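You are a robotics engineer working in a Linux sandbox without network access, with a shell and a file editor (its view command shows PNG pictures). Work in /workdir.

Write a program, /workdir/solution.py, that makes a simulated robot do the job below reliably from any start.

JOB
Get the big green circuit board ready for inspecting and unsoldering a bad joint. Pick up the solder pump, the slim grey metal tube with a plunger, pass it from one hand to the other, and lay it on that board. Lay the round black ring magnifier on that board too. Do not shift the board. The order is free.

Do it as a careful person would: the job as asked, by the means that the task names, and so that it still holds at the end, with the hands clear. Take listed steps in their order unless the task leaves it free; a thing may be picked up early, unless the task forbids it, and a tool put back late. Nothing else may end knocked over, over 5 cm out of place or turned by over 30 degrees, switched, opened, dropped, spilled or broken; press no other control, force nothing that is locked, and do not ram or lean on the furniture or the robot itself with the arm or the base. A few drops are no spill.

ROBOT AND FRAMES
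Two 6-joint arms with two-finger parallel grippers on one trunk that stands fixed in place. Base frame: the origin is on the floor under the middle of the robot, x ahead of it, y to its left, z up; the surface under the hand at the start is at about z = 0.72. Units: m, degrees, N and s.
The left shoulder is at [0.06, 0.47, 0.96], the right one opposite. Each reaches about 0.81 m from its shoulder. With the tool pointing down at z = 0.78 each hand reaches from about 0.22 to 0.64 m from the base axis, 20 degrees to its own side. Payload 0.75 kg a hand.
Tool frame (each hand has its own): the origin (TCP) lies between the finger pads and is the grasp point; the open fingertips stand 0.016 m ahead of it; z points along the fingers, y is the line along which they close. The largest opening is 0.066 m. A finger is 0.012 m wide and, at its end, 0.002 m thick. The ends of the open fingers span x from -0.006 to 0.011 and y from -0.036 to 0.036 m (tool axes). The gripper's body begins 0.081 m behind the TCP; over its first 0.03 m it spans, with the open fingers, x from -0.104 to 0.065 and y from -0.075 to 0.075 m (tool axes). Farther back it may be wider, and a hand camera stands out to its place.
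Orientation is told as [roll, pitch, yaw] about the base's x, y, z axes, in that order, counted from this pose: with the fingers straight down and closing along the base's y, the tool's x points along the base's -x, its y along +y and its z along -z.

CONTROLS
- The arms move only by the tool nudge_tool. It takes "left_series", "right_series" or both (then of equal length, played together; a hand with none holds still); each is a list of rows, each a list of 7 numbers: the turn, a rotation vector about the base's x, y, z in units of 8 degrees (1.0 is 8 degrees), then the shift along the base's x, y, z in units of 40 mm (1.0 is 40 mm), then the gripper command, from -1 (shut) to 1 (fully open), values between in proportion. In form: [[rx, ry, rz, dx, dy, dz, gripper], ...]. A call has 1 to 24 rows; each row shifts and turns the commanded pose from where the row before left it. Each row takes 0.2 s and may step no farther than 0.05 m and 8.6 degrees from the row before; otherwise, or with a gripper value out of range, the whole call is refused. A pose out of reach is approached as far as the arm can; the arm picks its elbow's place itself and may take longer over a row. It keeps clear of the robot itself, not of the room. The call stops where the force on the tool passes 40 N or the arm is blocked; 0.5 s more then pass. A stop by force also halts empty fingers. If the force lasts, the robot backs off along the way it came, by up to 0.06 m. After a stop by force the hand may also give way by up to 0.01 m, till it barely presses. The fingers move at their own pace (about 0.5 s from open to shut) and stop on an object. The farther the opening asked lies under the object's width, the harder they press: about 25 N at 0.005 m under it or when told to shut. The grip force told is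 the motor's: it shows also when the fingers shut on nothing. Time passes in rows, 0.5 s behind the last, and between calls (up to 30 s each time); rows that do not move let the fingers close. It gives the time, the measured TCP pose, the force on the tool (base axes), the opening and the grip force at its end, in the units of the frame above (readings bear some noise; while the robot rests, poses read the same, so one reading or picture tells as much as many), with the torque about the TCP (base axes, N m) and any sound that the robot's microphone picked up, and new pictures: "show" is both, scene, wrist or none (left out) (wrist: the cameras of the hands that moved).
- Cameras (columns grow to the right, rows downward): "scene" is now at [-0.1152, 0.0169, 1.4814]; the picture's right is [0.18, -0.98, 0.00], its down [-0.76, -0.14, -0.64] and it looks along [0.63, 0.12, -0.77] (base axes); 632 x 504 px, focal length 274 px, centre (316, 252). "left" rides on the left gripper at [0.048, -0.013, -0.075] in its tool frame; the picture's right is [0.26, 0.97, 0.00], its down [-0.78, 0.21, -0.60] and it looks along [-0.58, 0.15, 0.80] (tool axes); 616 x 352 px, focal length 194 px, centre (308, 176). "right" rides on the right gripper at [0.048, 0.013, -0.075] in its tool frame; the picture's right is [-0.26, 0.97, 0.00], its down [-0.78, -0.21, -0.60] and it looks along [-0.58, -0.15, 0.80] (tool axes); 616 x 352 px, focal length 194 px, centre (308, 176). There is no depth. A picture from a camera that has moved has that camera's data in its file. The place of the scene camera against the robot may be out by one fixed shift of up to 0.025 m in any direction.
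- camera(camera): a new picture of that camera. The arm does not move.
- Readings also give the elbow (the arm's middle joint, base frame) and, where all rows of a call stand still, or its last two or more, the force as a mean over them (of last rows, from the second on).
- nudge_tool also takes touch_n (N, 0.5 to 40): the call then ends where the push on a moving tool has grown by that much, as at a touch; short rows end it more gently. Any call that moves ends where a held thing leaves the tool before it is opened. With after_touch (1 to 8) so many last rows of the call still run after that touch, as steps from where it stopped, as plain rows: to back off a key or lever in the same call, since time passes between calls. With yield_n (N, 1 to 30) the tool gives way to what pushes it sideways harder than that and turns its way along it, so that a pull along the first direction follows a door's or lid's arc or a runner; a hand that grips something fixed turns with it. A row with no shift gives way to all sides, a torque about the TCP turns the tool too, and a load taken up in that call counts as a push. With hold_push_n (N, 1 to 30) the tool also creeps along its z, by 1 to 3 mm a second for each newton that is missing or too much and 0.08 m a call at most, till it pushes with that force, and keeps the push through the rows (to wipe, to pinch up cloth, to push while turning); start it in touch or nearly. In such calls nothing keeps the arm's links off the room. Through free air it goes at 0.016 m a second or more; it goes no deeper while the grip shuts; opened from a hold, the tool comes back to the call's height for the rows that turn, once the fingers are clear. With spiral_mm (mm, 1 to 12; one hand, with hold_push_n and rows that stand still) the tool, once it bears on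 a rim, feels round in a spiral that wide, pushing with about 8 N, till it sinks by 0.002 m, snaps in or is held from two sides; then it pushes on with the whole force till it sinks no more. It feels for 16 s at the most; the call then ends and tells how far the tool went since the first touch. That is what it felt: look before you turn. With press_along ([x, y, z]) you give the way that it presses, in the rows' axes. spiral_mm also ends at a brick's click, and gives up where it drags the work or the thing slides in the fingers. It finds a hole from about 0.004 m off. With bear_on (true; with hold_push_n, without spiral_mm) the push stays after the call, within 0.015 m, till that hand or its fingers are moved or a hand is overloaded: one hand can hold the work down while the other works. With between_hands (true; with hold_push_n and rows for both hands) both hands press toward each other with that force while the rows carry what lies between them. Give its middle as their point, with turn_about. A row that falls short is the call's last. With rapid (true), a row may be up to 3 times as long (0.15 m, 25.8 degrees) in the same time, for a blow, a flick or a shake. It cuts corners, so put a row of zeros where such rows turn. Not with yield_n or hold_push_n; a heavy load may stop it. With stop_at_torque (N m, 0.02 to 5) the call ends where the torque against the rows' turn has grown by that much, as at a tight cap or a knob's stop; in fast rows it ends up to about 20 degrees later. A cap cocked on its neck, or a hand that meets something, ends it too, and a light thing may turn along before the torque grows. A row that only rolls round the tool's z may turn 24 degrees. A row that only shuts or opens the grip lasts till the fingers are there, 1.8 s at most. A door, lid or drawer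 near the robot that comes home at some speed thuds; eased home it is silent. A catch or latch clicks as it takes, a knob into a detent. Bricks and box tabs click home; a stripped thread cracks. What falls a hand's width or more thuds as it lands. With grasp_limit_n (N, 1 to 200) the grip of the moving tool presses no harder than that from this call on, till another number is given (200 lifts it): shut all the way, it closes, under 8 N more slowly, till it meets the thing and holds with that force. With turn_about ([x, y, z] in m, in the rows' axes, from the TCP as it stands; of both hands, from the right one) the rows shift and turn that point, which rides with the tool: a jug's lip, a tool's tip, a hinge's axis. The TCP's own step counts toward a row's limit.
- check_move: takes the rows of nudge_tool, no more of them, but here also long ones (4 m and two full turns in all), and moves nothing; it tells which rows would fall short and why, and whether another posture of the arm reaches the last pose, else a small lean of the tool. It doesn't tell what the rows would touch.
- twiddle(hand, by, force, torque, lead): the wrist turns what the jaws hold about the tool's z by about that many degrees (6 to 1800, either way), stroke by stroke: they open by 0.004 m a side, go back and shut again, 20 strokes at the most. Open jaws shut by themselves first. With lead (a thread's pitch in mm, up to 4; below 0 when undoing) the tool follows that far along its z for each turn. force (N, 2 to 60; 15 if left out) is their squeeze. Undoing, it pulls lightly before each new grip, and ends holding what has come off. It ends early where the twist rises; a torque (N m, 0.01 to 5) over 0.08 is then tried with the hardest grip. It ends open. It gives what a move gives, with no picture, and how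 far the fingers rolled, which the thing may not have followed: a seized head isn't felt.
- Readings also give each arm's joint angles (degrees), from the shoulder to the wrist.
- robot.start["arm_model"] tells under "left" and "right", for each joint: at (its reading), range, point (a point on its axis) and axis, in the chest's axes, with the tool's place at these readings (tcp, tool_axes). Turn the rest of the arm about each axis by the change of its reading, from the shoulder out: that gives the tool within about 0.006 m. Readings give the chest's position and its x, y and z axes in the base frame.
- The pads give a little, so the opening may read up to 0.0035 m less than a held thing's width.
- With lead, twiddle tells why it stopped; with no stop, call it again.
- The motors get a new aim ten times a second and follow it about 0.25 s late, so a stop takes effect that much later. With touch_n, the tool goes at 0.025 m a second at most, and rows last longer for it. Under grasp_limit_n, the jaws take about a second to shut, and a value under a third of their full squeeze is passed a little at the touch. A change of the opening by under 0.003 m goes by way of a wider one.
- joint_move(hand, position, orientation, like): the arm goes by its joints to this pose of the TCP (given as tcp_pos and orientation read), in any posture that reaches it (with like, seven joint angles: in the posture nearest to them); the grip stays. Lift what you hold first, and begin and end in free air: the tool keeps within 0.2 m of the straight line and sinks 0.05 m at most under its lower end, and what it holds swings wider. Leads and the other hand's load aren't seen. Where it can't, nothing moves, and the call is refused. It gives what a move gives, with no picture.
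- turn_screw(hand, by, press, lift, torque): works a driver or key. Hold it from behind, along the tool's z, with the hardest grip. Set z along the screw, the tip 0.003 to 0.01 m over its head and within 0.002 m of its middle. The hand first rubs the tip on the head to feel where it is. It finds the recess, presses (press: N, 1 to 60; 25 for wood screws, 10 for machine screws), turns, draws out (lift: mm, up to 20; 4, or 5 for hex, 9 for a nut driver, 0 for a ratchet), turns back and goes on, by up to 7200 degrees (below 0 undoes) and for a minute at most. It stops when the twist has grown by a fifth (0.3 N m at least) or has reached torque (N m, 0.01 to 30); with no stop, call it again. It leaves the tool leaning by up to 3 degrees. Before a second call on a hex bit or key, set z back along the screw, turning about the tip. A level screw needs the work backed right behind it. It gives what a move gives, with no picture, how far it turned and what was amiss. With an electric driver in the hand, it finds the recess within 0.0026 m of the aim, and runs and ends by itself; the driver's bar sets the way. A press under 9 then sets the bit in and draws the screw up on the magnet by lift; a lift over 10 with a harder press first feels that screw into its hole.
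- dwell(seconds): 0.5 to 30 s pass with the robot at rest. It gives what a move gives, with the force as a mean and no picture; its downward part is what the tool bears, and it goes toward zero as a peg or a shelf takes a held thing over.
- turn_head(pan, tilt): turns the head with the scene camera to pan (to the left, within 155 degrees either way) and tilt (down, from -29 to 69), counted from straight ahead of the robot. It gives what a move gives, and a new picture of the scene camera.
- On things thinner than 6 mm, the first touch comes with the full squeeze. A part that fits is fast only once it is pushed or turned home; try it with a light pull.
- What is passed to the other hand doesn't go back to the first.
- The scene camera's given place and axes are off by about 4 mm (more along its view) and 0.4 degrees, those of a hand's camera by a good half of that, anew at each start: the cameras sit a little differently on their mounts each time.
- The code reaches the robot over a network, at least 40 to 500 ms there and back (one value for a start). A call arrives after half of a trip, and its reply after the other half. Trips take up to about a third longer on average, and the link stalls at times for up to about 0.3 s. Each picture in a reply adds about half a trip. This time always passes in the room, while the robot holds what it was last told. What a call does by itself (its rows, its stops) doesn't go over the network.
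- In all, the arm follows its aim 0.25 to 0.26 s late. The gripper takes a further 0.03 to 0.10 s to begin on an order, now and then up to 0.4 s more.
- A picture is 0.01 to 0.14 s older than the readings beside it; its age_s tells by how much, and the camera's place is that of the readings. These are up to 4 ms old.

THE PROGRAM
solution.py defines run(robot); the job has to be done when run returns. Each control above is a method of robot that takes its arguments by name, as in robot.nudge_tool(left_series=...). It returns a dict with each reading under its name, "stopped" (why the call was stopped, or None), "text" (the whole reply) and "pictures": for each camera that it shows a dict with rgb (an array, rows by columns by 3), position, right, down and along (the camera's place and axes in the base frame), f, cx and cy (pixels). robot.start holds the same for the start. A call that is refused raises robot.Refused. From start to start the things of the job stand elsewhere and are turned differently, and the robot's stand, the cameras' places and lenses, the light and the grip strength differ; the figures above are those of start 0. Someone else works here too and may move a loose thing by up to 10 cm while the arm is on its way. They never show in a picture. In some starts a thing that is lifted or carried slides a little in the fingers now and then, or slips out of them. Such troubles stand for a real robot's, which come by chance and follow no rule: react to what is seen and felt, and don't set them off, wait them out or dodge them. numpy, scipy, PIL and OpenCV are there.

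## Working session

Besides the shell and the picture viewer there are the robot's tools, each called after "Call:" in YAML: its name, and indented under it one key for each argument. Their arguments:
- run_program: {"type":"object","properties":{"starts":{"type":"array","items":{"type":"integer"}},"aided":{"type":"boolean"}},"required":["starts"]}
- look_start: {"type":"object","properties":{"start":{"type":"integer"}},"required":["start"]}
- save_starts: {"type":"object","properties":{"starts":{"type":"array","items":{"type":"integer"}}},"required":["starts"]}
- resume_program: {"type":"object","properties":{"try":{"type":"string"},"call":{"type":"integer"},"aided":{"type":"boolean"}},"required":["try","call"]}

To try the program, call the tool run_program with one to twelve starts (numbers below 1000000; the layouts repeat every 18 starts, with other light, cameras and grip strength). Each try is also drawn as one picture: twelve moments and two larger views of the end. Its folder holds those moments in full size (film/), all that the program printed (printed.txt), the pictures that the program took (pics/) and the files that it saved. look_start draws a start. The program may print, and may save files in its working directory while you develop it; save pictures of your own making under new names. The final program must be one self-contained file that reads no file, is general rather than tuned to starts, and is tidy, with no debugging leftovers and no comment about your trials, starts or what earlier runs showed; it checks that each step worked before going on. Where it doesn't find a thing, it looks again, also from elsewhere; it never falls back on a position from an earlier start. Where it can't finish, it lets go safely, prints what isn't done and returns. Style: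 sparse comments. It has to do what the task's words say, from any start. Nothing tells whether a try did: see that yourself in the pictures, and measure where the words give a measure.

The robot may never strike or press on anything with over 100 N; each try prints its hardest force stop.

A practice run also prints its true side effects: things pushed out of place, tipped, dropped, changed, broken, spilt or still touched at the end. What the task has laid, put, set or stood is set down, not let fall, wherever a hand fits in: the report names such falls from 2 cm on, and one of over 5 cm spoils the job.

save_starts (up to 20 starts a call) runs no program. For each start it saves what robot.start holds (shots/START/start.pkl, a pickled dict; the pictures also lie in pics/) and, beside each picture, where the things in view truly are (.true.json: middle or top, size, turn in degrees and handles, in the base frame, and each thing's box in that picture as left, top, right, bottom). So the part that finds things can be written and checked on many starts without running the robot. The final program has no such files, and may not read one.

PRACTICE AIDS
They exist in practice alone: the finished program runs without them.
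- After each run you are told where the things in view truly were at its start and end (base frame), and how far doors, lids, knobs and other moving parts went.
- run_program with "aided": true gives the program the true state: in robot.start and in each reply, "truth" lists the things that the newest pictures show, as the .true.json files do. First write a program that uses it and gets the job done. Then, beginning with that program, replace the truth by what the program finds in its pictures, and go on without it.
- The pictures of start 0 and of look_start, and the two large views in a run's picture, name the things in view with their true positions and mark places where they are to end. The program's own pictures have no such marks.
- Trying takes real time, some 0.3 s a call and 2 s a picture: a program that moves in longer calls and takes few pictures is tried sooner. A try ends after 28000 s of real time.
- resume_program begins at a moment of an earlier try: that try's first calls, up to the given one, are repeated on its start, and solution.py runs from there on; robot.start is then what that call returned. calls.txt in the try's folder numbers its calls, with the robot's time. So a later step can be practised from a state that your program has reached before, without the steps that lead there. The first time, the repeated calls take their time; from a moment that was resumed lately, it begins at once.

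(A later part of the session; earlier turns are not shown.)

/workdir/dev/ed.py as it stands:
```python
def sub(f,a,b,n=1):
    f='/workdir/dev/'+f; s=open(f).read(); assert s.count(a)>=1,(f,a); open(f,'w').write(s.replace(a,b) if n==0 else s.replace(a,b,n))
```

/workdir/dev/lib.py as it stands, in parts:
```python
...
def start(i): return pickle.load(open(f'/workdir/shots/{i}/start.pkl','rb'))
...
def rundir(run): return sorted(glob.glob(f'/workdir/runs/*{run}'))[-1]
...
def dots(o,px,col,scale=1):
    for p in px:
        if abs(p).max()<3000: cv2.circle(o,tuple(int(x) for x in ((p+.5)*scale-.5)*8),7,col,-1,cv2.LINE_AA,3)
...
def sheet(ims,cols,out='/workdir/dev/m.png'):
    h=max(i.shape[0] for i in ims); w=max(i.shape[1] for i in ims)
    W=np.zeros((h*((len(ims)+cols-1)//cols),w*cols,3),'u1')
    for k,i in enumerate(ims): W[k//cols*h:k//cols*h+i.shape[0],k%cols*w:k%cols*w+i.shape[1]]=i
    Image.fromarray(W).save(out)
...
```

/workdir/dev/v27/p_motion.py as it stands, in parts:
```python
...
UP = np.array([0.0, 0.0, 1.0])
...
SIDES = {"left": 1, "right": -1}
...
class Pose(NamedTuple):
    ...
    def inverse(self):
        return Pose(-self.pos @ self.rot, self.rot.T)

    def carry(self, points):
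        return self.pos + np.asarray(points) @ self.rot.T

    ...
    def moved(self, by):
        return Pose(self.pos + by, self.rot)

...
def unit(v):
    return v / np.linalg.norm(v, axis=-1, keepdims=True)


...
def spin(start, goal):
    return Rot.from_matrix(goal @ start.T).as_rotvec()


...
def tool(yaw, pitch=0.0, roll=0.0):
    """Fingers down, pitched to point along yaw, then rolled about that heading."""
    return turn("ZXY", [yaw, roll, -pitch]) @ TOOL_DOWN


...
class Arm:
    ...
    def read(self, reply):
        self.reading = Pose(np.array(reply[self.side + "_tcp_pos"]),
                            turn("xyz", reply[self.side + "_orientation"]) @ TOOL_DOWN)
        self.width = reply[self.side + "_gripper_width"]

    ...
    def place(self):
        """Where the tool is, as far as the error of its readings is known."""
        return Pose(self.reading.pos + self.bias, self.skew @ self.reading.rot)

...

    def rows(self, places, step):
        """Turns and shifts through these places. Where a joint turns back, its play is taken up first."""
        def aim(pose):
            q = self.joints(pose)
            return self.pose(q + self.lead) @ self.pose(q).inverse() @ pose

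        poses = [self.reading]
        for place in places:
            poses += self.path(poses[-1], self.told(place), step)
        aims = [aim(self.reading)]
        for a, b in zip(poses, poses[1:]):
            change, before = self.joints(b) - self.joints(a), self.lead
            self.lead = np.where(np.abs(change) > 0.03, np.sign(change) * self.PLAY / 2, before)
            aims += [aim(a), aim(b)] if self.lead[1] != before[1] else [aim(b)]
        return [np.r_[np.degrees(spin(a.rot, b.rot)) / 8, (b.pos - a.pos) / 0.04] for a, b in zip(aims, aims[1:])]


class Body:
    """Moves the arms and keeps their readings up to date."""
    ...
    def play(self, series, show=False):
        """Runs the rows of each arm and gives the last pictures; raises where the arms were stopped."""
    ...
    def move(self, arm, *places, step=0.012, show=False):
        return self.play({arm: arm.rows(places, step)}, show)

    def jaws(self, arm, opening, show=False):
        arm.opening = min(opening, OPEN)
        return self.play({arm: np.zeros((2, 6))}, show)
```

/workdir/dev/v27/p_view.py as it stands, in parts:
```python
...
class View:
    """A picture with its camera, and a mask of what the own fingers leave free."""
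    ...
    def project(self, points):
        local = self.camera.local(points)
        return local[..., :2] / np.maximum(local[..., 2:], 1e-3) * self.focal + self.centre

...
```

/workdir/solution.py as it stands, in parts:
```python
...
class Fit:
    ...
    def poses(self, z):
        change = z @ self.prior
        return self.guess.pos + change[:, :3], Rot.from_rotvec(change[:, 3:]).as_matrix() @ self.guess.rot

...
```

```bash
cd /workdir; for s in 104 122 140; do echo == $s; awk '/take miss/{f=1} f{print} /plan look there/&&f{exit}' runs/034_start$s/dbg.txt; done; cat dev/lib.py
```

```text
== 104
  take miss [-0.3 -0.9 -0.2]
27 l boar 0.51 u0.36 s0.20 z0.4 bias [6.8 0.2 4.6] skew [ 1.8 -2.4 -5.1]
27 l pump 0.63 u0.21 s0.67 z0.6 hold [-18.8   0.8  11.6] s -23.0 pitch 13.9 w 19.6
   plan lay the solder pump cost 2.31
29 l boar 0.61 u0.50 s0.34 z1.2 bias [7.4 4.2 3.1] skew [ 3.4 -0.3 -5.1]
29 l pump 0.58 u0.18 s0.73 z0.7 hold [-18.7   1.8  11. ] s -22.7 pitch 13.9 w 19.6
   plan lay the solder pump cost 2.33
30 l boar 0.53 u0.50 s0.28 z1.0 bias [7.9 5.3 3.9] skew [ 3.8 -0.  -5. ]
30 l pump 0.61 u0.17 s0.64 z0.5 hold [-18.6   1.9  10.9] s -22.6 pitch 14.0 w 19.6
  room 15.2 lag 0.0
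31 l boar 0.52 u0.50 s0.29 z0.3 bias [7.9 5.6 4.2] skew [ 3.8 -0.1 -5. ]
31 l pump 0.66 u0.17 s0.64 z0.2 hold [-19.1   1.8  11.4] s -23.1 pitch 13.6 w 19.6
  room 5.7 lag 0.9
32 l boar 0.52 u0.50 s0.28 z0.3 bias [8.  5.8 4.2] skew [ 3.9 -0.2 -4.9]
32 l pump 0.65 u0.16 s0.69 z0.3 hold [-19.3   1.9  12.1] s -23.6 pitch 13.4 w 19.6
  room 3.1 lag 2.4
33 l boar 0.51 u0.50 s0.28 z0.7 bias [8.1 5.6 4.9] skew [ 4.   0.  -4.9]
33 l pump 0.70 u0.16 s0.71 z0.3 hold [-19.2   2.2  12.5] s -23.4 pitch 13.0 w 19.6
  room 1.0 lag 2.7
   plan look there cost 2.92
== 122
  take miss [-0.   0.6  0. ]
27 l boar 0.50 u0.35 s0.21 z0.4 bias [ -3.7 -17.1   1.5] skew [ 1.6 -2.  -5. ]
27 l pump 0.59 u0.18 s0.59 z0.4 hold [-19.   -0.1  11.3] s -23.0 pitch 13.4 w 19.0
   plan lay the solder pump cost 2.27
29 l boar 0.60 u0.50 s0.33 z1.3 bias [ -2.8 -13.2   1.1] skew [ 3.5  0.2 -4.8]
29 l pump 0.64 u0.16 s0.61 z0.7 hold [-19.6   0.8  11. ] s -23.6 pitch 14.5 w 18.7
   plan lay the solder pump cost 2.34
30 l boar 0.50 u0.50 s0.25 z1.2 bias [ -1.4 -11.3  -1. ] skew [ 2.7  0.8 -4.4]
30 l pump 0.60 u0.18 s0.59 z0.8 hold [-20.1  -0.2  10.8] s -24.0 pitch 12.8 w 18.7
  room 14.5 lag 0.0
31 l boar 0.45 u0.50 s0.25 z0.4 bias [ -1.  -10.9  -1. ] skew [ 2.6  0.7 -4.4]
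31 l pump 0.58 u0.17 s0.55 z0.3 hold [-20.3  -0.1  11.3] s -24.3 pitch 12.7 w 18.7
  room 6.4 lag 2.0
32 l boar 0.42 u0.50 s0.24 z0.7 bias [ -1.2 -10.9  -1.8] skew [ 2.5  0.8 -4.3]
32 l pump 0.62 u0.16 s0.64 z0.8 hold [-20.2   0.8  12.5] s -24.5 pitch 14.0 w 18.7
  room 0.9 lag 1.9
   plan look there cost 3.21
== 140
  take miss [-1.  -0.3 -0.3]
27 l boar 0.51 u0.29 s0.18 z0.6 bias [-11.5 -14.8   3.3] skew [ 2.2 -2.1 -5.3]
27 l pump 0.65 u0.19 s0.61 z0.7 hold [-20.7  -0.6  12.6] s -25.2 pitch 14.3 w 19.0
   plan lay the solder pump cost 2.17
29 l boar 0.62 u0.50 s0.35 z1.3 bias [ -9.8 -10.6   3.1] skew [ 3.8  0.  -4.9]
29 l pump 0.62 u0.17 s0.61 z0.5 hold [-21.5   0.1  12. ] s -25.8 pitch 14.4 w 19.0
   plan lay the solder pump cost 2.10
30 l boar 0.49 u0.50 s0.27 z1.2 bias [-8.7 -8.7  1. ] skew [ 3.2  0.4 -4.4]
30 l pump 0.59 u0.12 s0.58 z0.7 hold [-24.5  -0.2  11.9] s -28.7 pitch 14.2 w 19.0
  room 12.7 lag 0.0
31 l boar 0.45 u0.50 s0.25 z0.4 bias [-8.4 -8.6  0.8] skew [ 3.2  0.7 -4.5]
31 l pump 0.59 u0.12 s0.59 z0.6 hold [-21.6   0.   12.3] s -25.9 pitch 14.5 w 18.9
  room 3.3 lag -0.3
32 l boar 0.43 u0.50 s0.24 z0.5 bias [-8.4 -8.4  0.6] skew [ 3.   0.6 -4.7]
32 l pump 0.60 u0.12 s0.59 z0.1 hold [-21.7   0.1  12.5] s -26.1 pitch 14.6 w 18.9
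  room 1.5 lag 1.5
   plan look there cost 3.21
import pickle,json,glob,os,time,sys
from PIL import Image
for _f in ('p_motion','p_view','p_things','p_plan','p_job','dbg'):
    exec(compile(open(f'/workdir/dev/{_f}.py').read(),_f+'.py','exec'))
np.set_printoptions(precision=4,suppress=True,linewidth=200)
def start(i): return pickle.load(open(f'/workdir/shots/{i}/start.pkl','rb'))
def truth(i):
    T={}
    for c in ('scene','left','right'):
        for t in json.load(open(f'/workdir/shots/{i}/pics/000_{c}.true.json'))['things']: T.setdefault(t['name'],t)
    return T
def rundir(run): return sorted(glob.glob(f'/workdir/runs/*{run}'))[-1]
def loadlog(run): return [e[-1] for e in pickle.load(open(rundir(run)+'/log.pkl','rb'))]
def loadfits(run): return pickle.load(open(rundir(run)+'/fits.pkl','rb'))
def armat(log,k,side):
    a=Arm(side,log[0])
    a.read(next(r for r in log[k::-1] if side+'_tcp_pos' in r)); return a
def tru(log,k,name):
    for r in log[k::-1]:
        for t in r.get('truth') or []:
            if t['name']==name: return t
def dots(o,px,col,scale=1):
    for p in px:
        if abs(p).max()<3000: cv2.circle(o,tuple(int(x) for x in ((p+.5)*scale-.5)*8),7,col,-1,cv2.LINE_AA,3)
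def draw(pic,view,items,gamma=0.7,scale=1,crop=None,label=''):
    o=(255*(pic['rgb']/255.)**gamma).astype('u1')
    m=view.image[...,3]<0.5; o[m]=o[m]*0.7+np.array([0,0,60])
    o=cv2.resize(o,None,fx=scale,fy=scale,interpolation=cv2.INTER_CUBIC)
    for shape,pose,col in items:
        px,n,w=view.outline(shape,pose[0][None],pose[1][None]); dots(o,px[0][w[0]>0],col,scale)
    if crop is not None:
        c=view.project(crop[0])*scale; o=cv2.getRectSubPix(o,(crop[1],crop[1]),tuple(float(x) for x in np.round(c)))
    cv2.putText(o,label,(3,o.shape[0]-5),0,0.45,(255,255,0),1)
    return o
def sheet(ims,cols,out='/workdir/dev/m.png'):
    h=max(i.shape[0] for i in ims); w=max(i.shape[1] for i in ims)
    W=np.zeros((h*((len(ims)+cols-1)//cols),w*cols,3),'u1')
    for k,i in enumerate(ims): W[k//cols*h:k//cols*h+i.shape[0],k%cols*w:k%cols*w+i.shape[1]]=i
    Image.fromarray(W).save(out)
PAL=[(220,0,0),(0,150,0),(0,0,230),(200,130,0),(160,0,180),(0,160,170),(90,90,90),(255,100,160),(120,180,0),(0,0,0),(130,70,20),(80,140,255)]
def scatter(groups,xl,yl,title='',size=(300,300),grid=(1,1)):
    w,h=size; o=np.full((h,w,3),255,'u1'); X=lambda x:int((x-xl[0])/(xl[1]-xl[0])*w); Y=lambda y:int(h-(y-yl[0])/(yl[1]-yl[0])*h)
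    for x in np.arange(np.ceil(xl[0]/grid[0])*grid[0],xl[1],grid[0]): cv2.line(o,(X(x),0),(X(x),h),(120,)*3 if abs(x)<1e-9 else (220,)*3); cv2.putText(o,'%g'%round(x,3),(X(x)+1,h-3),0,0.3,(0,0,0),1)
    for y in np.arange(np.ceil(yl[0]/grid[1])*grid[1],yl[1],grid[1]): cv2.line(o,(0,Y(y)),(w,Y(y)),(120,)*3 if abs(y)<1e-9 else (220,)*3); cv2.putText(o,'%g'%round(y,3),(2,Y(y)-1),0,0.3,(0,0,0),1)
    for i,(xs,ys) in enumerate(groups):
        for x,y in zip(xs,ys): cv2.circle(o,(X(np.clip(x,*xl)),Y(np.clip(y,*yl))),2,PAL[i%12],-1)
    cv2.putText(o,title,(30,14),0,0.45,(0,0,0),1); cv2.rectangle(o,(0,0),(w-1,h-1),(0,0,0)); return o
```

```bash
cd /workdir/dev; cat > rl.py <<'E'
from lib import *
run=sys.argv[1]; k0,k1=int(sys.argv[2]),int(sys.argv[3])
L=pickle.load(open(rundir(run)+'/log.pkl','rb'))
for k in range(k0,k1+1):
    n,kw,r=L[k]
    if 'left_tcp_pos' not in r: continue
    print(k,n,'pos',np.round(np.array(r['left_tcp_pos'])*1000,1),'ori',r['left_orientation'],'F',r['left_ft_force'],'w',r['left_gripper_width'],'q',r['left_joint angles'])
    if 'left_series' in kw:
        for row in kw['left_series'][:5]: print('      ',np.round(np.array(row[:3])*8,2),np.round(np.array(row[3:6])*40,1),round(row[6],2))
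E
python rl.py 034_start104 30 36; grep -A3 "plan look there cost 2.92" ../runs/034_start104/dbg.txt
```

```text
30 nudge_tool pos [461.3  15.1 840.2] ori [-1.2, -13.4, -42.6] F [15.7, -17.1, -3.8] w 0.0196 q [48.7, 50.2, 0.0, 53.7, -0.2, 62.7, 5.9]
       [-1.7  -1.55 -0.  ] [ 2.4 -2.7 24.2] -1.0
       [-0.35 -1.14  0.55] [-0.3 -1.9 -8.8] -1.0
       [-0.35 -1.14  0.55] [-0.3 -1.9 -8.8] -1.0
       [-0.35 -1.14  0.55] [-0.3 -2.  -8.8] -1.0
       [0. 0. 0.] [0. 0. 0.] -1.0
31 nudge_tool pos [459.2  16.4 830.5] ori [-1.1, -13.6, -42.6] F [6.2, -6.0, 4.1] w 0.0196 q [48.8, 50.2, 0.0, 55.6, -0.4, 60.6, 6.2]
       [1.73 1.52 0.  ] [ -3.2   3.7 -24.3] -1.0
       [-0.  0. -0.] [-0.1  0.1 -5.3] -1.0
       [-0.  0. -0.] [-0.1  0.1 -5.3] -1.0
       [0. 0. 0.] [0. 0. 0.] -1.0
32 nudge_tool pos [459.   16.5 828. ] ori [-1.1, -13.7, -42.6] F [6.2, -5.4, 4.1] w 0.0196 q [48.8, 50.3, 0.0, 56.0, -0.4, 60.0, 6.2]
       [-0.  0. -0.] [-0.1  0.1 -4. ] -1.0
       [0. 0. 0.] [0. 0. 0.] -1.0
33 nudge_tool pos [458.6  16.7 825.1] ori [-1.1, -13.5, -42.6] F [-7.8, 9.6, 3.7] w 0.0196 q [48.8, 50.5, 0.0, 56.1, -0.4, 59.9, 6.2]
       [-0.  0. -0.] [-0.   0.1 -3.1] -1.0
       [0. 0. 0.] [0. 0. 0.] -1.0
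34 nudge_tool pos [458.7  15.8 824.6] ori [-1.0, -13.4, -42.6] F [-15.8, 18.5, 1.6] w 0.0295 q [48.9, 50.8, 0.0, 55.6, -0.5, 60.2, 6.2]
       [0. 0. 0.] [0. 0. 0.] -0.1
       [0. 0. 0.] [0. 0. 0.] -0.1
35 nudge_tool pos [461.3  13.8 882.6] ori [-0.9, -13.3, -42.5] F [-0.7, 1.0, -8.9] w 0.0295 q [48.9, 48.5, 0.0, 48.7, -0.6, 69.5, 6.3]
       [-1.92 -1.67  0.  ] [ 4.6 -5.2 26.7] -0.1
       [ 0. -0.  0.] [-0.   0.1  3.3] -0.1
       [ 0. -0.  0.] [-0.1  0.1  5.7] -0.1
       [ 0. -0.  0.] [-0.1  0.2  9.3] -0.1
       [ 0. -0.  0.] [-0.2  0.2 11.7] -0.1
36 nudge_tool pos [451.5  28.2 950.9] ori [-2.9, -11.3, -42.4] F [0.8, -1.6, -6.9] w 0.0659 q [47.8, 43.8, 0.0, 44.0, 1.9, 80.7, 5.0]
       [-0.02  1.16 -0.05] [-2.9  7.  22.5] 1.0
       [ 0.09  1.03 -0.03] [-4.3  5.8 22.5] 1.0
       [ 0.09  1.03 -0.04] [-4.3  5.8 22.5] 1.0
       [0. 0. 0.] [0. 0. 0.] 1.0
   plan look there cost 2.92
36 l boar 0.62 u0.67 s0.93 z1.5 bias [7.6 2.6 2.8] skew [ 2.6  0.7 -4.3]
36 l pump 0.70 u0.11 s1.00 z0.6 at [486.   8. 814.] yaw -48 d [ 3.4 -0.6 -0.6]
38 s magn 0.75 u0.07 s1.00 z0.9 at [537. 376. 728.] yaw -0 d [-6.6 -0.3  0. ]
```

```bash
cd /workdir/dev; cat > rl2.py <<'E'
from lib import *
for d in sorted(glob.glob('/workdir/runs/03[124]_*')):
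    L=pickle.load(open(d+'/log.pkl','rb'))
    for k,(n,kw,r) in enumerate(L):
        if n!='nudge_tool' or 'left_series' not in kw or k<3: continue
        rows=np.array(kw['left_series']); p=L[k-1][2]; pp=L[k-2][2]
        if len(rows)==2 and not rows[:,:6].any() and rows[0,6]>-1 and 'left_tcp_pos' in p and p['left_finger_force']>3 and 'left_tcp_pos' in pp:
            f=lambda a,b,key:np.array(a[key])-np.array(b[key])
            cmd=np.array(L[k-1][1]['left_series'])[:,5].sum()*40
            print(d.split('/')[-1][:14].ljust(14),k,'P' if p['left_gripper_width']<0.03 else 'R','last cmd %5.1f'%cmd,'dz %5.1f'%(f(p,pp,'left_tcp_pos')[2]*1000),'dq',np.round(f(p,pp,'left_joint angles')[[1,3,5]],1),'dF',np.round(f(p,pp,'left_ft_force')),'| open d',np.round(f(r,p,'left_tcp_pos')*1000,1),'dq',np.round(f(r,p,'left_joint angles')[[1,3,5]],1),'dF',np.round(f(r,p,'left_ft_force')),'q4 %.0f'%r['left_joint angles'][3])
E
python rl2.py
```

```text
031_start5011  34 P last cmd  -3.9 dz  -3.5 dq [ 0.2  0.3 -0.4] dF [-1.  2.  0.] | open d [-0.3  0.1 -0.9] dq [ 0.   0.1 -0.1] dF [-1.  2. -5.] q4 48
031_start5011  55 R last cmd  -5.3 dz  -6.3 dq [ 0.4  0.6 -0.9] dF [ 0. -2. -1.] | open d [ 0.  -0.4 -1.1] dq [ 0.   0.2 -0.4] dF [ 3. -7. -4.] q4 56
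031_start5012  34 P last cmd  -3.3 dz  -3.6 dq [ 0.1  0.5 -0.7] dF [-1.  0. -0.] | open d [-0.6  0.2 -1.9] dq [0.1 0.1 0. ] dF [-15.  14.  -3.] q4 51
031_start5012  54 R last cmd  -4.0 dz  -3.6 dq [ 0.2  0.3 -0.6] dF [ 1. -0.  1.] | open d [-1.5  0.1 -3.1] dq [0.2 0.1 0.1] dF [-15.  15.  -4.] q4 66
031_start5027  34 P last cmd  -4.0 dz  -4.3 dq [ 0.2  0.3 -0.6] dF [ 1. -0.  0.] | open d [-0.9 -0.3 -3. ] dq [ 0.1  0.6 -0.7] dF [ 4. -7.  1.] q4 56
031_start5027  55 R last cmd  -6.6 dz  -7.6 dq [ 0.5  0.5 -1. ] dF [ 1.  0. -0.] | open d [-1.7  0.8 -3. ] dq [0.3 0.1 0.2] dF [-12.  18.  -4.] q4 53
031_start5029  42 P last cmd  -7.0 dz  -7.9 dq [ 0.4  0.7 -1.1] dF [-2.  3. -0.] | open d [-0.1  0.3 -1. ] dq [ 0.1  0.1 -0.1] dF [-1.  3. -5.] q4 41
031_start5029  64 R last cmd  -2.6 dz  -2.3 dq [ 0.1  0.4 -0.6] dF [ 2. -4.  1.] | open d [ 0.2  0.6 -0.9] dq [0.  0.1 0.1] dF [-2.  5. -3.] q4 59
031_start5058  39 P last cmd  -3.0 dz  -4.1 dq [ 0.2  0.4 -0.5] dF [-4.  5. -1.] | open d [-0.2 -0.4 -1.4] dq [ 0.   0.2 -0.3] dF [-2.  0. -0.] q4 54
031_start5058  58 R last cmd  -5.0 dz  -4.8 dq [ 0.3  0.4 -0.7] dF [-0.  0. -0.] | open d [-0.5  0.3 -0.8] dq [ 0.1  0.1 -0.1] dF [-1.  2. -0.] q4 71
031_start5071  32 P last cmd  -5.8 dz  -6.6 dq [ 0.5  0.3 -0.7] dF [-0.  0.  0.] | open d [-0.2  0.4 -1. ] dq [ 0.   0.1 -0.1] dF [-6.  7. -2.] q4 53
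031_start5071  54 R last cmd  -2.9 dz  -3.0 dq [ 0.1  0.2 -0.3] dF [-2.  2.  0.] | open d [ 0.5  0.9 -1.5] dq [ 0.1  0.2 -0.1] dF [-2.  2. -1.] q4 46
031_start5120  33 P last cmd  -3.2 dz  -3.8 dq [ 0.3  0.3 -0.5] dF [-4.  4.  0.] | open d [-0.4  0.3 -2.1] dq [0.1 0.  0. ] dF [-12.  12.  -2.] q4 50
031_start5120  53 R last cmd  -4.4 dz  -4.4 dq [ 0.3  0.4 -0.6] dF [ 0. -0. -0.] | open d [-0.3  0.4 -1.1] dq [0.  0.1 0. ] dF [-3.  5. -3.] q4 67
031_start68    33 P last cmd  -4.6 dz  -4.8 dq [ 0.1  0.8 -0.9] dF [ 1. -0. -0.] | open d [-0.7  0.4 -3.2] dq [0.2 0.1 0.1] dF [-23.  25.  -5.] q4 41
031_start68    54 R last cmd  -4.0 dz  -3.4 dq [ 0.2  0.2 -0.5] dF [ 0. -0.  1.] | open d [-0.7  0.8 -5.2] dq [ 0.1  0.8 -0.8] dF [ 2. -3. -3.] q4 48
032_start5028  32 P last cmd  -3.6 dz  -2.8 dq [ 0.   0.5 -0.7] dF [-0.  0. -0.] | open d [-0.4  0.  -0.9] dq [0.1 0.  0. ] dF [ 0.  1. -4.] q4 45
032_start5028  54 R last cmd  -2.6 dz  -4.1 dq [ 0.3  0.1 -0.1] dF [-5.  8. -0.] | open d [-0.2  0.7 -2.4] dq [0.2 0.1 0. ] dF [-4. 10. -2.] q4 56
032_start5119  33 P last cmd  -6.4 dz  -6.9 dq [ 0.2  1.  -1.2] dF [-1.  2. -1.] | open d [-0.2  0.3 -0.8] dq [0.  0.1 0. ] dF [ 1. -1. -5.] q4 48
032_start5119  54 R last cmd  -2.6 dz  -3.1 dq [ 0.2  0.3 -0.3] dF [-2.  6.  0.] | open d [-0.2  1.  -1.7] dq [ 0.   0.2 -0.1] dF [-4. 10. -4.] q4 53
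032_start5135  32 P last cmd  -6.4 dz  -8.5 dq [ 0.5  0.7 -0.9] dF [-4.  6. -0.] | open d [-0.3 -0.4 -1.2] dq [ 0.   0.2 -0.4] dF [ 5. -8.  0.] q4 51
032_start5135  51 R last cmd  -6.9 dz  -8.4 dq [ 0.2  1.3 -1.3] dF [ 0. -2.  0.] | open d [-0.5  1.7 -2.7] dq [0.1 0.1 0.1] dF [-18.  30.  -5.] q4 46
032_start72    32 P last cmd  -2.8 dz  -3.4 dq [ 0.2  0.2 -0.4] dF [-3.  3. -0.] | open d [-0.3  0.4 -1.6] dq [0.1 0.1 0. ] dF [-12.  13.  -3.] q4 54
032_start72    52 R last cmd  -4.0 dz  -4.0 dq [ 0.3  0.1 -0.5] dF [ 1. -2. -1.] | open d [-0.4  0.6 -0.9] dq [ 0.1  0.1 -0.1] dF [-3.  3. -1.] q4 70
032_start73    35 P last cmd  -4.1 dz  -5.4 dq [ 0.5  0.1 -0.4] dF [-6.  6. -2.] | open d [ 0.5  0.  -0.3] dq [ 0.1  0.  -0.2] dF [-0.  1. -4.] q4 68
032_start73    57 R last cmd  -4.0 dz  -4.3 dq [ 0.3  0.4 -0.7] dF [1. 0. 0.] | open d [ 0.2 -0.2 -1. ] dq [ 0.   0.1 -0.2] dF [ 0. -3. -4.] q4 73
032_start74    32 P last cmd  -4.5 dz  -4.4 dq [ 0.4  0.2 -0.6] dF [ 1. -1.  0.] | open d [-0.6  0.1 -0.6] dq [ 0.   0.1 -0.1] dF [ 4. -5. -4.] q4 67
032_start74    55 R last cmd  -2.7 dz  -3.5 dq [ 0.3  0.3 -0.5] dF [-1.  3.  0.] | open d [-0.3  0.9 -0.6] dq [0.  0.  0.2] dF [-1. -2. -4.] q4 81
032_start75    31 P last cmd  -3.9 dz  -2.4 dq [ 0.1  0.4 -0.6] dF [ 2. -1.  0.] | open d [-0.2  0.4 -1. ] dq [0.  0.1 0. ] dF [-2.  1. -2.] q4 44
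032_start75    51 R last cmd  -4.8 dz  -5.8 dq [ 0.2  0.7 -0.8] dF [-4.  8. -0.] | open d [-0.2  1.  -1.8] dq [0.1 0.  0. ] dF [ 4. -6. -4.] q4 55
032_start76    36 P last cmd  -4.1 dz  -4.6 dq [ 0.4  0.2 -0.5] dF [-2.  2. -1.] | open d [ 1.2  1.1 -1.7] dq [ 0.   0.3 -0.3] dF [ 3. -5. -1.] q4 56
032_start76    57 R last cmd  -4.0 dz  -4.4 dq [ 0.4  0.2 -0.7] dF [-1. -0.  0.] | open d [ 0.2  0.5 -0.8] dq [0.1 0.  0. ] dF [-4.  9. -2.] q4 67
032_start77    34 P last cmd  -3.0 dz  -3.5 dq [ 0.   0.5 -0.6] dF [ 1. -2. -0.] | open d [-0.6  0.  -1. ] dq [ 0.1  0.2 -0.1] dF [-12.  15.  -4.] q4 54
032_start77    53 R last cmd  -4.0 dz  -4.6 dq [ 0.4  0.1 -0.6] dF [-2.  0.  0.] | open d [-0.3  0.9 -1.6] dq [0.  0.2 0. ] dF [ 2. -1. -1.] q4 58
032_start78    37 P last cmd  -4.0 dz  -3.5 dq [ 0.1  0.4 -0.6] dF [ 0.  0. -1.] | open d [-0.2  0.5 -1.4] dq [0.1 0.1 0. ] dF [-3.  8. -1.] q4 48
032_start78    58 R last cmd  -4.3 dz  -5.2 dq [ 0.1  0.8 -0.8] dF [-0. -2.  1.] | open d [ 0.2  0.4 -3.1] dq [ 0.   0.6 -0.7] dF [ 1. -3. -3.] q4 53
032_start81    34 P last cmd  -5.0 dz  -5.1 dq [ 0.4  0.3 -0.6] dF [ 1. -0. -1.] | open d [-0.1  0.4 -0.7] dq [0.1 0.1 0. ] dF [-4.  6. -0.] q4 65
032_start81    53 R last cmd  -4.4 dz  -4.7 dq [ 0.5  0.2 -0.6] dF [-0.  2. -1.] | open d [ 0.1  0.9 -2.5] dq [ 0.   0.4 -0.6] dF [-3.  7. -2.] q4 74
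032_start82    32 P last cmd  -2.8 dz  -5.5 dq [ 0.5  0.1 -0.1] dF [-4.  7. -2.] | open d [-0.3 -0.1 -0.5] dq [ 0.   0.  -0.1] dF [ 6. -8. -2.] q4 44
032_start82    54 R last cmd  -5.7 dz  -6.4 dq [ 0.5  0.2 -0.8] dF [-1. -0. -0.] | open d [-0.2  0.4 -1. ] dq [0.1 0.1 0. ] dF [-1.  3. -0.] q4 58
034_start104   34 P last cmd  -3.1 dz  -2.9 dq [ 0.2  0.1 -0.1] dF [-14.  15.  -0.] | open d [ 0.1 -0.9 -0.5] dq [ 0.3 -0.5  0.3] dF [-8.  9. -2.] q4 56
034_start104   54 R last cmd  -5.2 dz  -5.6 dq [ 0.3  0.5 -0.9] dF [-1.  0. -0.] | open d [-0.5  0.6 -2.3] dq [0.1 0.  0. ] dF [-13.  20.  -3.] q4 47
034_start122   33 P last cmd  -4.5 dz  -4.6 dq [ 0.1  0.6 -0.6] dF [-0. -0.  0.] | open d [-0.2  0.2 -1.3] dq [ 0.1  0.  -0.1] dF [-7.  7. -0.] q4 45
034_start122   55 R last cmd  -3.3 dz  -0.5 dq [ 0.   0.  -0.2] dF [-3.  5.  0.] | open d [ 0.1  0.1 -1.6] dq [ 0.1  0.1 -0.1] dF [-12.  16.  -3.] q4 50
034_start140   33 P last cmd  -3.3 dz  -1.5 dq [ 0.1  0.2 -0.3] dF [ 21. -22.   4.] | open d [-0.4  0.7 -5. ] dq [ 0.1  0.8 -0.9] dF [  8. -10.  -1.] q4 45
034_start140   55 R last cmd  -2.8 dz  -3.5 dq [ 0.3  0.1 -0.2] dF [-4.  8.  0.] | open d [ 0.1  0.3 -2.7] dq [ 0.3  0.1 -0.2] dF [ 2. -5. -0.] q4 44
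```

```bash
cd /workdir/dev; cp p_motion.py x_motion.py; python - <<'E'
from ed import sub
sub('x_motion.py','def rows(self, places, step):','def rows(self, places, step, settle=None):')
sub('x_motion.py','''        return [np.r_[np.degrees(spin(a.rot, b.rot)) / 8''','''        if settle:
            self.lead = self.lead * settle[1]
            aims += [aims[-1]] * settle[0] + [aim(poses[-1])]
        return [np.r_[np.degrees(spin(a.rot, b.rot)) / 8''')
E
cat x_motion.py > ../solution.py; cat >> ../solution.py <<'E'


def run(robot):
    body = Body(robot); L, R = body.arms
    body.move(R, Pose(np.array([0.36, -0.36, 1.02]), tool(10, 0, 30)), step=0.025)
    out = open('creep.txt', 'w')
    for x, y, yaw, pitch in ((0.46, 0.016, -42, 13), (0.42, -0.03, -38, 18), (0.40, 0.0, -40, 13), (0.44, 0.03, -40, 15)):
        for settle in (None, (1, 0), (2, 0), (2, 0.5), (4, 0)):
            body.move(L, Pose(np.array([x, y, 0.92]), tool(yaw, pitch)), step=0.025)
            body.move(L, L.place.moved(-0.02 * UP))
            line = []
            for down in (0.011, 0.004, 0.004, 0.003):
                z0 = L.reading.pos.copy()
                body.play({L: L.rows([L.place.moved(-down * UP)], 0.006, settle) + [np.zeros(6)]})
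                z1 = L.reading.pos.copy()
                L.read(robot.dwell(seconds=2.0))
                z2 = L.reading.pos.copy()
                line.append('%5.1f %5.1f |%4.1f|' % ((z1 - z0)[2] * 1000, (z2 - z1)[2] * 1000, 1000 * np.linalg.norm((z2 - z0)[:2])))
            z1 = L.reading.pos.copy()
            body.jaws(L, 0.03)
            print(x, str(settle).ljust(9), *line, 'open %.1f' % ((L.reading.pos - z1)[2] * 1000), file=out)
            L.opening = 0.02
E
```

```text
(no output)
```

Call:
run_program:
  starts: [104,68]
  aided: true

```text
start 104: the program ran to its end; ended at 439 s after 221 calls; force stops 0; side effects: none; picture: runs/035_start104/film.png
truly, at the start (base frame, m): solder pump middle [0.511, -0.26, 0.73], turned -10.0 degrees; green circuit board middle [0.553, -0.067, 0.785], turned -106.0 degrees; ring magnifier middle [0.526, 0.378, 0.728], turned 115.0 degrees; blue film capacitor middle [0.54, 0.031, 0.752], turned -49.0 degrees; black eight microfarad capacitor middle [0.529, 0.025, 0.733], turned -89.0 degrees; solder pump plunger middle [0.43, -0.246, 0.73], slid to -0.0 (shut 0.0, open 0.032); open parts tub middle [0.57, 0.0, 0.755], turned -90.0 degrees; brown four microfarad capacitor middle [0.62, 0.036, 0.755], turned -17.0 degrees; brown five microfarad capacitor middle [0.617, 0.027, 0.734], turned -9.0 degrees; long-nose pliers handle middle [0.74, 0.021, 0.732], turned to -0.0 degrees (shut 0.0, open 32.0); long-nose pliers middle [0.754, 0.033, 0.732], turned 92.0 degrees; black wire offcut middle [0.673, -0.214, 0.726]
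truly, at the end (base frame, m): solder pump middle [0.511, -0.26, 0.73], turned -10.0 degrees; green circuit board middle [0.553, -0.067, 0.785], turned -106.0 degrees; ring magnifier middle [0.526, 0.378, 0.728], turned 115.0 degrees; black eight microfarad capacitor middle [0.529, 0.025, 0.733], turned -89.0 degrees; open parts tub middle [0.57, 0.0, 0.755], turned -90.0 degrees; solder pump plunger middle [0.43, -0.246, 0.73], slid to -0.0 (shut 0.0, open 0.032); long-nose pliers handle middle [0.74, 0.021, 0.732], turned to -0.0 degrees (shut 0.0, open 32.0); long-nose pliers middle [0.754, 0.033, 0.732], turned 92.0 degrees; black wire offcut middle [0.673, -0.214, 0.726]; hand coil of solder middle [0.729, -0.231, 0.728], turned -78.0 degrees; red test lead middle [0.813, 0.132, 0.74]; black test lead middle [0.816, 0.148, 0.737]; black test probe middle [0.827, 0.209, 0.731], turned -10.0 degrees
truly, parts that move: solder pump plunger slides from 0 (shut) to 32 (open) mm: -0 at the start, -0 to -0 on the way, -0 at the end; long-nose pliers handle turns from 0 (shut) to 32 (open) degrees: -0 at the start, -0 to -0 on the way, -0 at the end

start 68: the program ran to its end; ended at 414 s after 221 calls; force stops 0; side effects: none; picture: runs/035_start68/film.png
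truly, at the start (base frame, m): solder pump middle [0.511, -0.26, 0.73], turned -10.0 degrees; green circuit board middle [0.553, -0.067, 0.785], turned -106.0 degrees; ring magnifier middle [0.526, 0.378, 0.728], turned 115.0 degrees; blue film capacitor middle [0.54, 0.031, 0.752], turned -49.0 degrees; black eight microfarad capacitor middle [0.529, 0.025, 0.733], turned -89.0 degrees; black point-three microfarad capacitor middle [0.571, 0.031, 0.732], turned -87.0 degrees; open parts tub middle [0.57, 0.0, 0.755], turned -90.0 degrees; brown four microfarad capacitor middle [0.62, 0.036, 0.755], turned -17.0 degrees; solder pump plunger middle [0.43, -0.246, 0.73], slid to -0.0 (shut 0.0, open 0.032); brown five microfarad capacitor middle [0.617, 0.027, 0.734], turned -9.0 degrees; black one microfarad capacitor middle [0.619, -0.014, 0.752], turned -7.0 degrees; black two microfarad capacitor middle [0.623, -0.017, 0.733], turned -4.0 degrees; long-nose pliers handle middle [0.74, 0.021, 0.732], turned to -0.0 degrees (shut 0.0, open 32.0); long-nose pliers middle [0.754, 0.033, 0.732], turned 92.0 degrees
truly, at the end (base frame, m): solder pump middle [0.511, -0.26, 0.73], turned -10.0 degrees; green circuit board middle [0.553, -0.067, 0.785], turned -106.0 degrees; ring magnifier middle [0.526, 0.378, 0.728], turned 115.0 degrees; blue film capacitor middle [0.54, 0.031, 0.752], turned -49.0 degrees; black eight microfarad capacitor middle [0.529, 0.025, 0.733], turned -89.0 degrees; open parts tub middle [0.57, 0.0, 0.755], turned -90.0 degrees; black point-three microfarad capacitor middle [0.571, 0.031, 0.732], turned -87.0 degrees; brown four microfarad capacitor middle [0.62, 0.036, 0.755], turned -17.0 degrees; black one microfarad capacitor middle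 [0.619, -0.014, 0.752], turned -7.0 degrees; brown five microfarad capacitor middle [0.617, 0.027, 0.734], turned -9.0 degrees; black two microfarad capacitor middle [0.623, -0.017, 0.733], turned -4.0 degrees; solder pump plunger middle [0.43, -0.246, 0.73], slid to -0.0 (shut 0.0, open 0.032); long-nose pliers handle middle [0.74, 0.021, 0.732], turned to -0.0 degrees (shut 0.0, open 32.0); long-nose pliers middle [0.754, 0.033, 0.732], turned 92.0 degrees; black wire offcut middle [0.673, -0.214, 0.726]; hand coil of solder middle [0.729, -0.231, 0.728], turned -78.0 degrees
truly, parts that move: solder pump plunger slides from 0 (shut) to 32 (open) mm: -0 at the start, -0 to -0 on the way, -0 at the end; long-nose pliers handle turns from 0 (shut) to 32 (open) degrees: -0 at the start, -0 to -0 on the way, -0 at the end
```

```bash
cd /workdir; echo "cols: moved in call, creep in 2 s, |sideways|  for steps 11,4,4,3"; cat runs/035_start104/creep.txt; echo; cat runs/035_start68/creep.txt
```

```text
cols: moved in call, creep in 2 s, |sideways|  for steps 11,4,4,3
0.46 None       -6.3  -1.7 | 0.9|  -4.9  -0.8 | 0.8|  -2.9  -1.1 | 0.6|  -2.8  -1.4 | 0.4| open -0.3
0.46 (1, 0)     -7.7   0.9 | 0.9|  -3.3   0.9 | 0.5|  -4.0   0.9 | 0.1|  -1.4   0.6 | 0.4| open 0.0
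0.46 (2, 0)    -10.5   0.1 | 1.1|  -4.3   0.3 | 1.2|  -6.0   1.0 | 1.2|  -0.4   0.4 | 0.5| open -0.1
0.46 (2, 0.5)   -9.0  -0.2 | 0.6|  -1.4  -0.2 | 0.1|  -1.7  -1.9 | 0.2|  -6.2   0.5 | 1.3| open 0.2
0.46 (4, 0)    -10.8   0.0 | 0.8|  -3.4   0.1 | 0.3|  -6.1   0.2 | 0.9|  -2.8   0.1 | 0.3| open -0.1
0.42 None      -11.2  -1.0 | 0.9|  -2.2  -1.3 | 0.4|  -3.9  -2.0 | 1.4|  -0.6  -1.3 | 0.4| open -2.3
0.42 (1, 0)     -6.2   0.4 | 0.9|  -3.1   0.9 | 0.3|  -1.8   0.2 | 0.5|  -2.0   0.8 | 0.8| open 0.0
0.42 (2, 0)     -7.1   0.2 | 0.8|  -6.6   0.6 | 1.4|  -6.6   0.9 | 0.9|   0.8   0.1 | 0.7| open 0.0
0.42 (2, 0.5)  -11.1  -0.5 | 0.8|  -4.9  -0.7 | 0.1|  -5.2  -0.5 | 0.9|  -2.3   0.4 | 0.6| open 0.0
0.42 (4, 0)     -8.6   0.9 | 0.6|  -0.1   0.0 | 0.4|  -3.7   0.1 | 0.4|   0.3   0.0 | 1.6| open -0.1
0.4 None      -10.7  -1.2 | 1.1|  -3.1  -0.9 | 0.4|  -2.4  -1.2 | 0.3|  -2.4  -1.2 | 0.5| open -0.7
0.4 (1, 0)    -10.4   0.4 | 0.5|  -4.0   0.6 | 0.3|  -5.5  -1.1 | 0.2|  -1.3   0.2 | 0.3| open 0.2
0.4 (2, 0)    -10.8   0.2 | 1.4|  -4.6   0.5 | 0.7|  -2.6   0.7 | 0.6|  -4.2   0.1 | 0.4| open 0.1
0.4 (2, 0.5)   -8.9   0.0 | 0.2|  -4.5  -1.0 | 0.3|  -3.9  -0.5 | 0.9|  -2.7   0.0 | 0.8| open -0.8
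0.4 (4, 0)    -11.3   0.2 | 0.8|  -5.0   0.9 | 0.6|  -3.5   0.4 | 0.1|  -6.1  -0.7 | 0.6| open 1.0
0.44 None      -12.2  -1.0 | 0.7|  -3.0  -1.0 | 0.4|  -2.8  -1.1 | 0.6|  -3.0  -0.9 | 0.2| open -0.7
0.44 (1, 0)    -10.0  -0.3 | 0.8|  -2.9   0.4 | 0.4|  -5.4  -0.1 | 1.1|  -0.2   0.3 | 1.4| open 0.0
0.44 (2, 0)    -10.2   1.0 | 1.1|  -8.8   0.0 | 1.5|  -2.6   0.1 | 0.4|  -2.2   0.7 | 0.4| open 0.2
0.44 (2, 0.5)  -11.7   0.0 | 1.6|  -4.0  -0.1 | 0.4|  -3.9  -0.3 | 0.2|  -2.8  -0.2 | 0.1| open 0.0
0.44 (4, 0)    -10.1   0.3 | 0.5|  -4.9   0.0 | 1.4|  -5.5  -0.3 | 0.1|  -4.1   0.4 | 1.0| open 0.1

0.46 None      -10.0  -1.1 | 0.1|  -2.7  -1.1 | 0.1|  -3.2  -0.9 | 0.6|  -2.2  -1.0 | 0.2| open -0.7
0.46 (1, 0)     -8.1  -0.1 | 0.5|  -1.5   0.5 | 0.2|  -4.2  -0.1 | 0.4|  -4.4   0.6 | 0.7| open 0.2
0.46 (2, 0)     -8.3   0.3 | 1.8|  -3.0   1.0 | 0.6|   1.9   0.8 | 2.0|  -6.1   0.2 | 0.8| open 0.1
0.46 (2, 0.5)  -12.3  -0.9 | 1.4|  -3.3   0.4 | 1.1|  -4.8   0.6 | 0.3|  -5.8  -0.5 | 0.3| open -0.3
0.46 (4, 0)    -12.6   0.2 | 0.8|  -3.5   0.2 | 0.1|  -5.8   0.4 | 1.4|  -3.6   0.8 | 0.4| open 0.2
0.42 None      -11.3  -1.3 | 0.6|  -4.3  -1.0 | 0.3|  -2.7  -1.0 | 0.3|  -3.4  -1.1 | 1.0| open -0.9
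0.42 (1, 0)    -10.5   0.1 | 1.2|  -1.6   1.2 | 0.6|  -2.4   0.1 | 0.5|  -4.7  -0.3 | 1.0| open 0.2
0.42 (2, 0)     -9.9   0.2 | 0.4|  -4.3   0.4 | 0.2|  -4.5   0.5 | 0.5|  -4.6   0.3 | 0.2| open 0.1
0.42 (2, 0.5)   -8.1   0.1 | 0.6|  -3.4   0.3 | 0.4|  -3.5   1.3 | 0.4|  -2.5   0.1 | 0.5| open 0.0
0.42 (4, 0)     -5.4   0.7 | 0.9|  -1.3   0.1 | 0.9|  -1.4  -0.8 | 1.3|  -0.4   0.6 | 0.6| open 0.2
0.4 None      -11.5  -1.0 | 0.6|  -3.1  -1.0 | 0.4|  -2.7  -0.9 | 0.4|  -2.0  -1.2 | 0.4| open -1.0
0.4 (1, 0)    -10.7  -0.2 | 0.2|  -3.9   0.2 | 0.8|  -4.2   0.0 | 0.4|  -3.1   0.5 | 0.3| open 0.3
0.4 (2, 0)    -10.1   0.0 | 0.9|  -3.6   0.1 | 0.4|  -6.0   0.7 | 0.4|  -1.4   0.1 | 0.4| open 0.1
0.4 (2, 0.5)  -11.4  -0.1 | 0.1|  -3.1  -0.2 | 0.3|  -4.8  -0.4 | 0.9|  -4.9  -0.2 | 0.7| open 0.2
0.4 (4, 0)    -11.3   0.4 | 1.7|  -4.1   0.4 | 0.4|  -4.4   0.4 | 1.0|  -4.3   0.5 | 0.5| open 0.2
0.44 None      -10.4  -1.0 | 0.8|  -3.5  -1.2 | 0.5|  -2.8  -1.0 | 0.2|  -1.9  -1.0 | 0.3| open -0.7
0.44 (1, 0)    -11.4   0.0 | 0.8|  -4.3  -0.1 | 0.4|  -4.0   0.3 | 1.1|  -3.5   0.0 | 0.5| open 0.0
0.44 (2, 0)    -12.2   0.1 | 0.6|  -3.9  -0.1 | 0.7|  -6.1   0.8 | 0.4|  -4.4   0.6 | 1.1| open 2.1
0.44 (2, 0.5)  -10.0   0.0 | 0.3|  -4.7  -0.2 | 0.1|  -4.1  -0.2 | 0.7|  -3.8   0.0 | 0.3| open 0.1
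0.44 (4, 0)    -12.3   0.4 | 0.3|  -4.9   0.2 | 1.1|  -5.1   0.5 | 0.7|  -3.7   0.1 | 0.1| open 0.1
```

```bash
cd /workdir/dev; cat > fm.py <<'E'
from lib import *
ids=sorted(int(d.split('/')[-1]) for d in glob.glob('/workdir/shots/*'))
print(len(ids))
data=[]
for i in ids:
    s=start(i)
    for side in SIDES:
        p=s['pictures'][side]; a=Arm(side,s)
        cam=a.reading.inverse()@Pose(np.array(p['position']),Rot.from_matrix(np.array([p[k] for k in('right','down','along')]).T).as_matrix())
        data.append((i,side,p['f'],p['cx'],p['cy'],p['rgb'].shape,cam,a.width))
for side in SIDES:
    D=[d for d in data if d[1]==side]
    P=np.array([d[6].pos for d in D])*1000; R=np.array([np.degrees(spin(D[0][6].rot,d[6].rot)) for d in D])
    print(side,'f',np.percentile([d[2] for d in D],[0,25,50,75,100]),'c',set((d[3],d[4],d[5]) for d in D),'pos',P.mean(0),P.std(0),'rot',R.mean(0),R.std(0),'w',np.percentile([d[7] for d in D],[0,50,100]))
ims=[]
for i in (0,1,2,3,4,5):
    s=start(i); ims.append((255*(s['pictures']['left']['rgb']/255.)**0.6).astype('u1'))
sheet(ims,2)
E
python fm.py
```

```text
158
left f [194.3 194.3 194.3 194.3 194.3] c {(308.0, 176.0, (352, 616, 3))} pos [ 47.6816 -12.6736 -75.3337] [0.422  0.3921 0.1511] rot [0.0762 0.0258 0.0941] [0.0616 0.0638 0.0618] w [0.0655 0.066  0.0664]
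right f [194.3 194.3 194.3 194.3 194.3] c {(308.0, 176.0, (352, 616, 3))} pos [ 47.7456  12.6355 -75.6311] [0.3553 0.387  0.1838] rot [ 0.0876 -0.0658  0.0759] [0.058  0.064  0.0626] w [0.0655 0.066  0.0665]
```

View /workdir/dev/m.png

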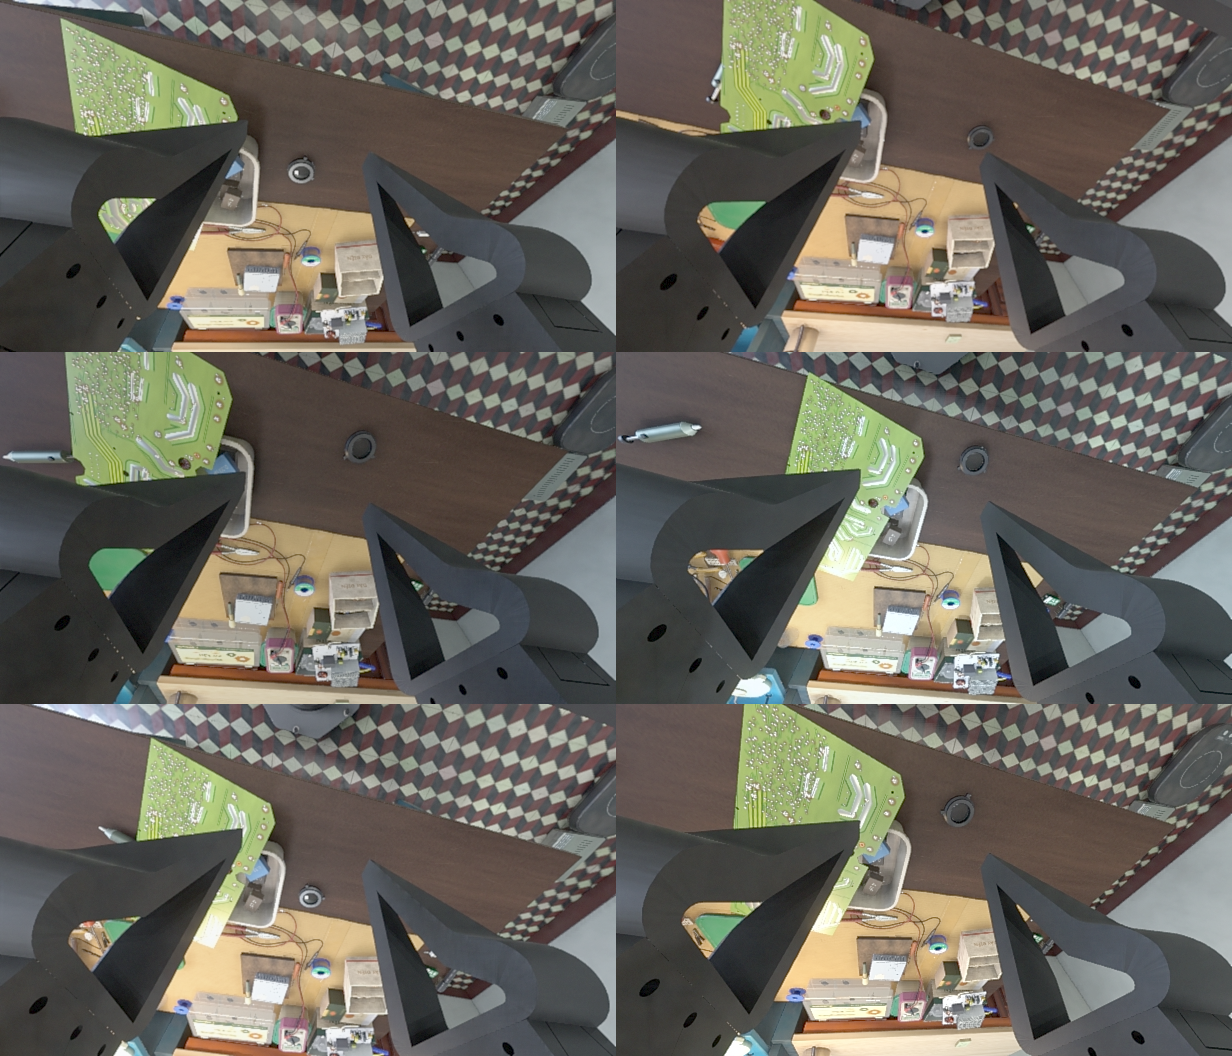

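```bash
cd /workdir/dev; cat > fm2.py <<'E'
from lib import *
def lines(P,w):
    pts,tan=[],[]
    for side in (1,-1):
        for j,(a,b) in enumerate(P):
            a=(np.array(a)/1000+[0,w/2,0])*[1,side,1]; b=(np.array(b)/1000+[0,w/2,0])*[1,side,1]
            pts.append(np.linspace(a,b,14)); tan.append(np.tile(unit(b-a)*side*(1 if j==0 else -1),(14,1)))
    return np.vstack(pts),np.vstack(tan)
P0=[[(8.5,2,16),(8.5+.37*50,2+.42*50,-34)],[(-3.5,0,16),(-3.5-.37*55,.08*55,-39)]]
if __name__=='__main__':
    ims=[]
    for i,side in ((0,'left'),(1,'left'),(2,'right'),(3,'right')):
        s=start(i); p=s['pictures'][side]; a=Arm(side,s); v=View(p)
        o=(255*(p['rgb']/255.)**0.6).astype('u1'); pts,tan=lines(P0,a.width)
        dots(o,v.project(a.reading.carry(pts)),(255,0,0)); 
        px=v.project(a.reading.carry(pts)); al=unit(v.project(a.reading.carry(pts+1e-4*tan))-px); dots(o,px+4*al[:,::-1]*[-1,1],(0,255,255))
        ims.append(o)
    sheet(ims,2)
E
python fm2.py
```

```text
(no output)
```

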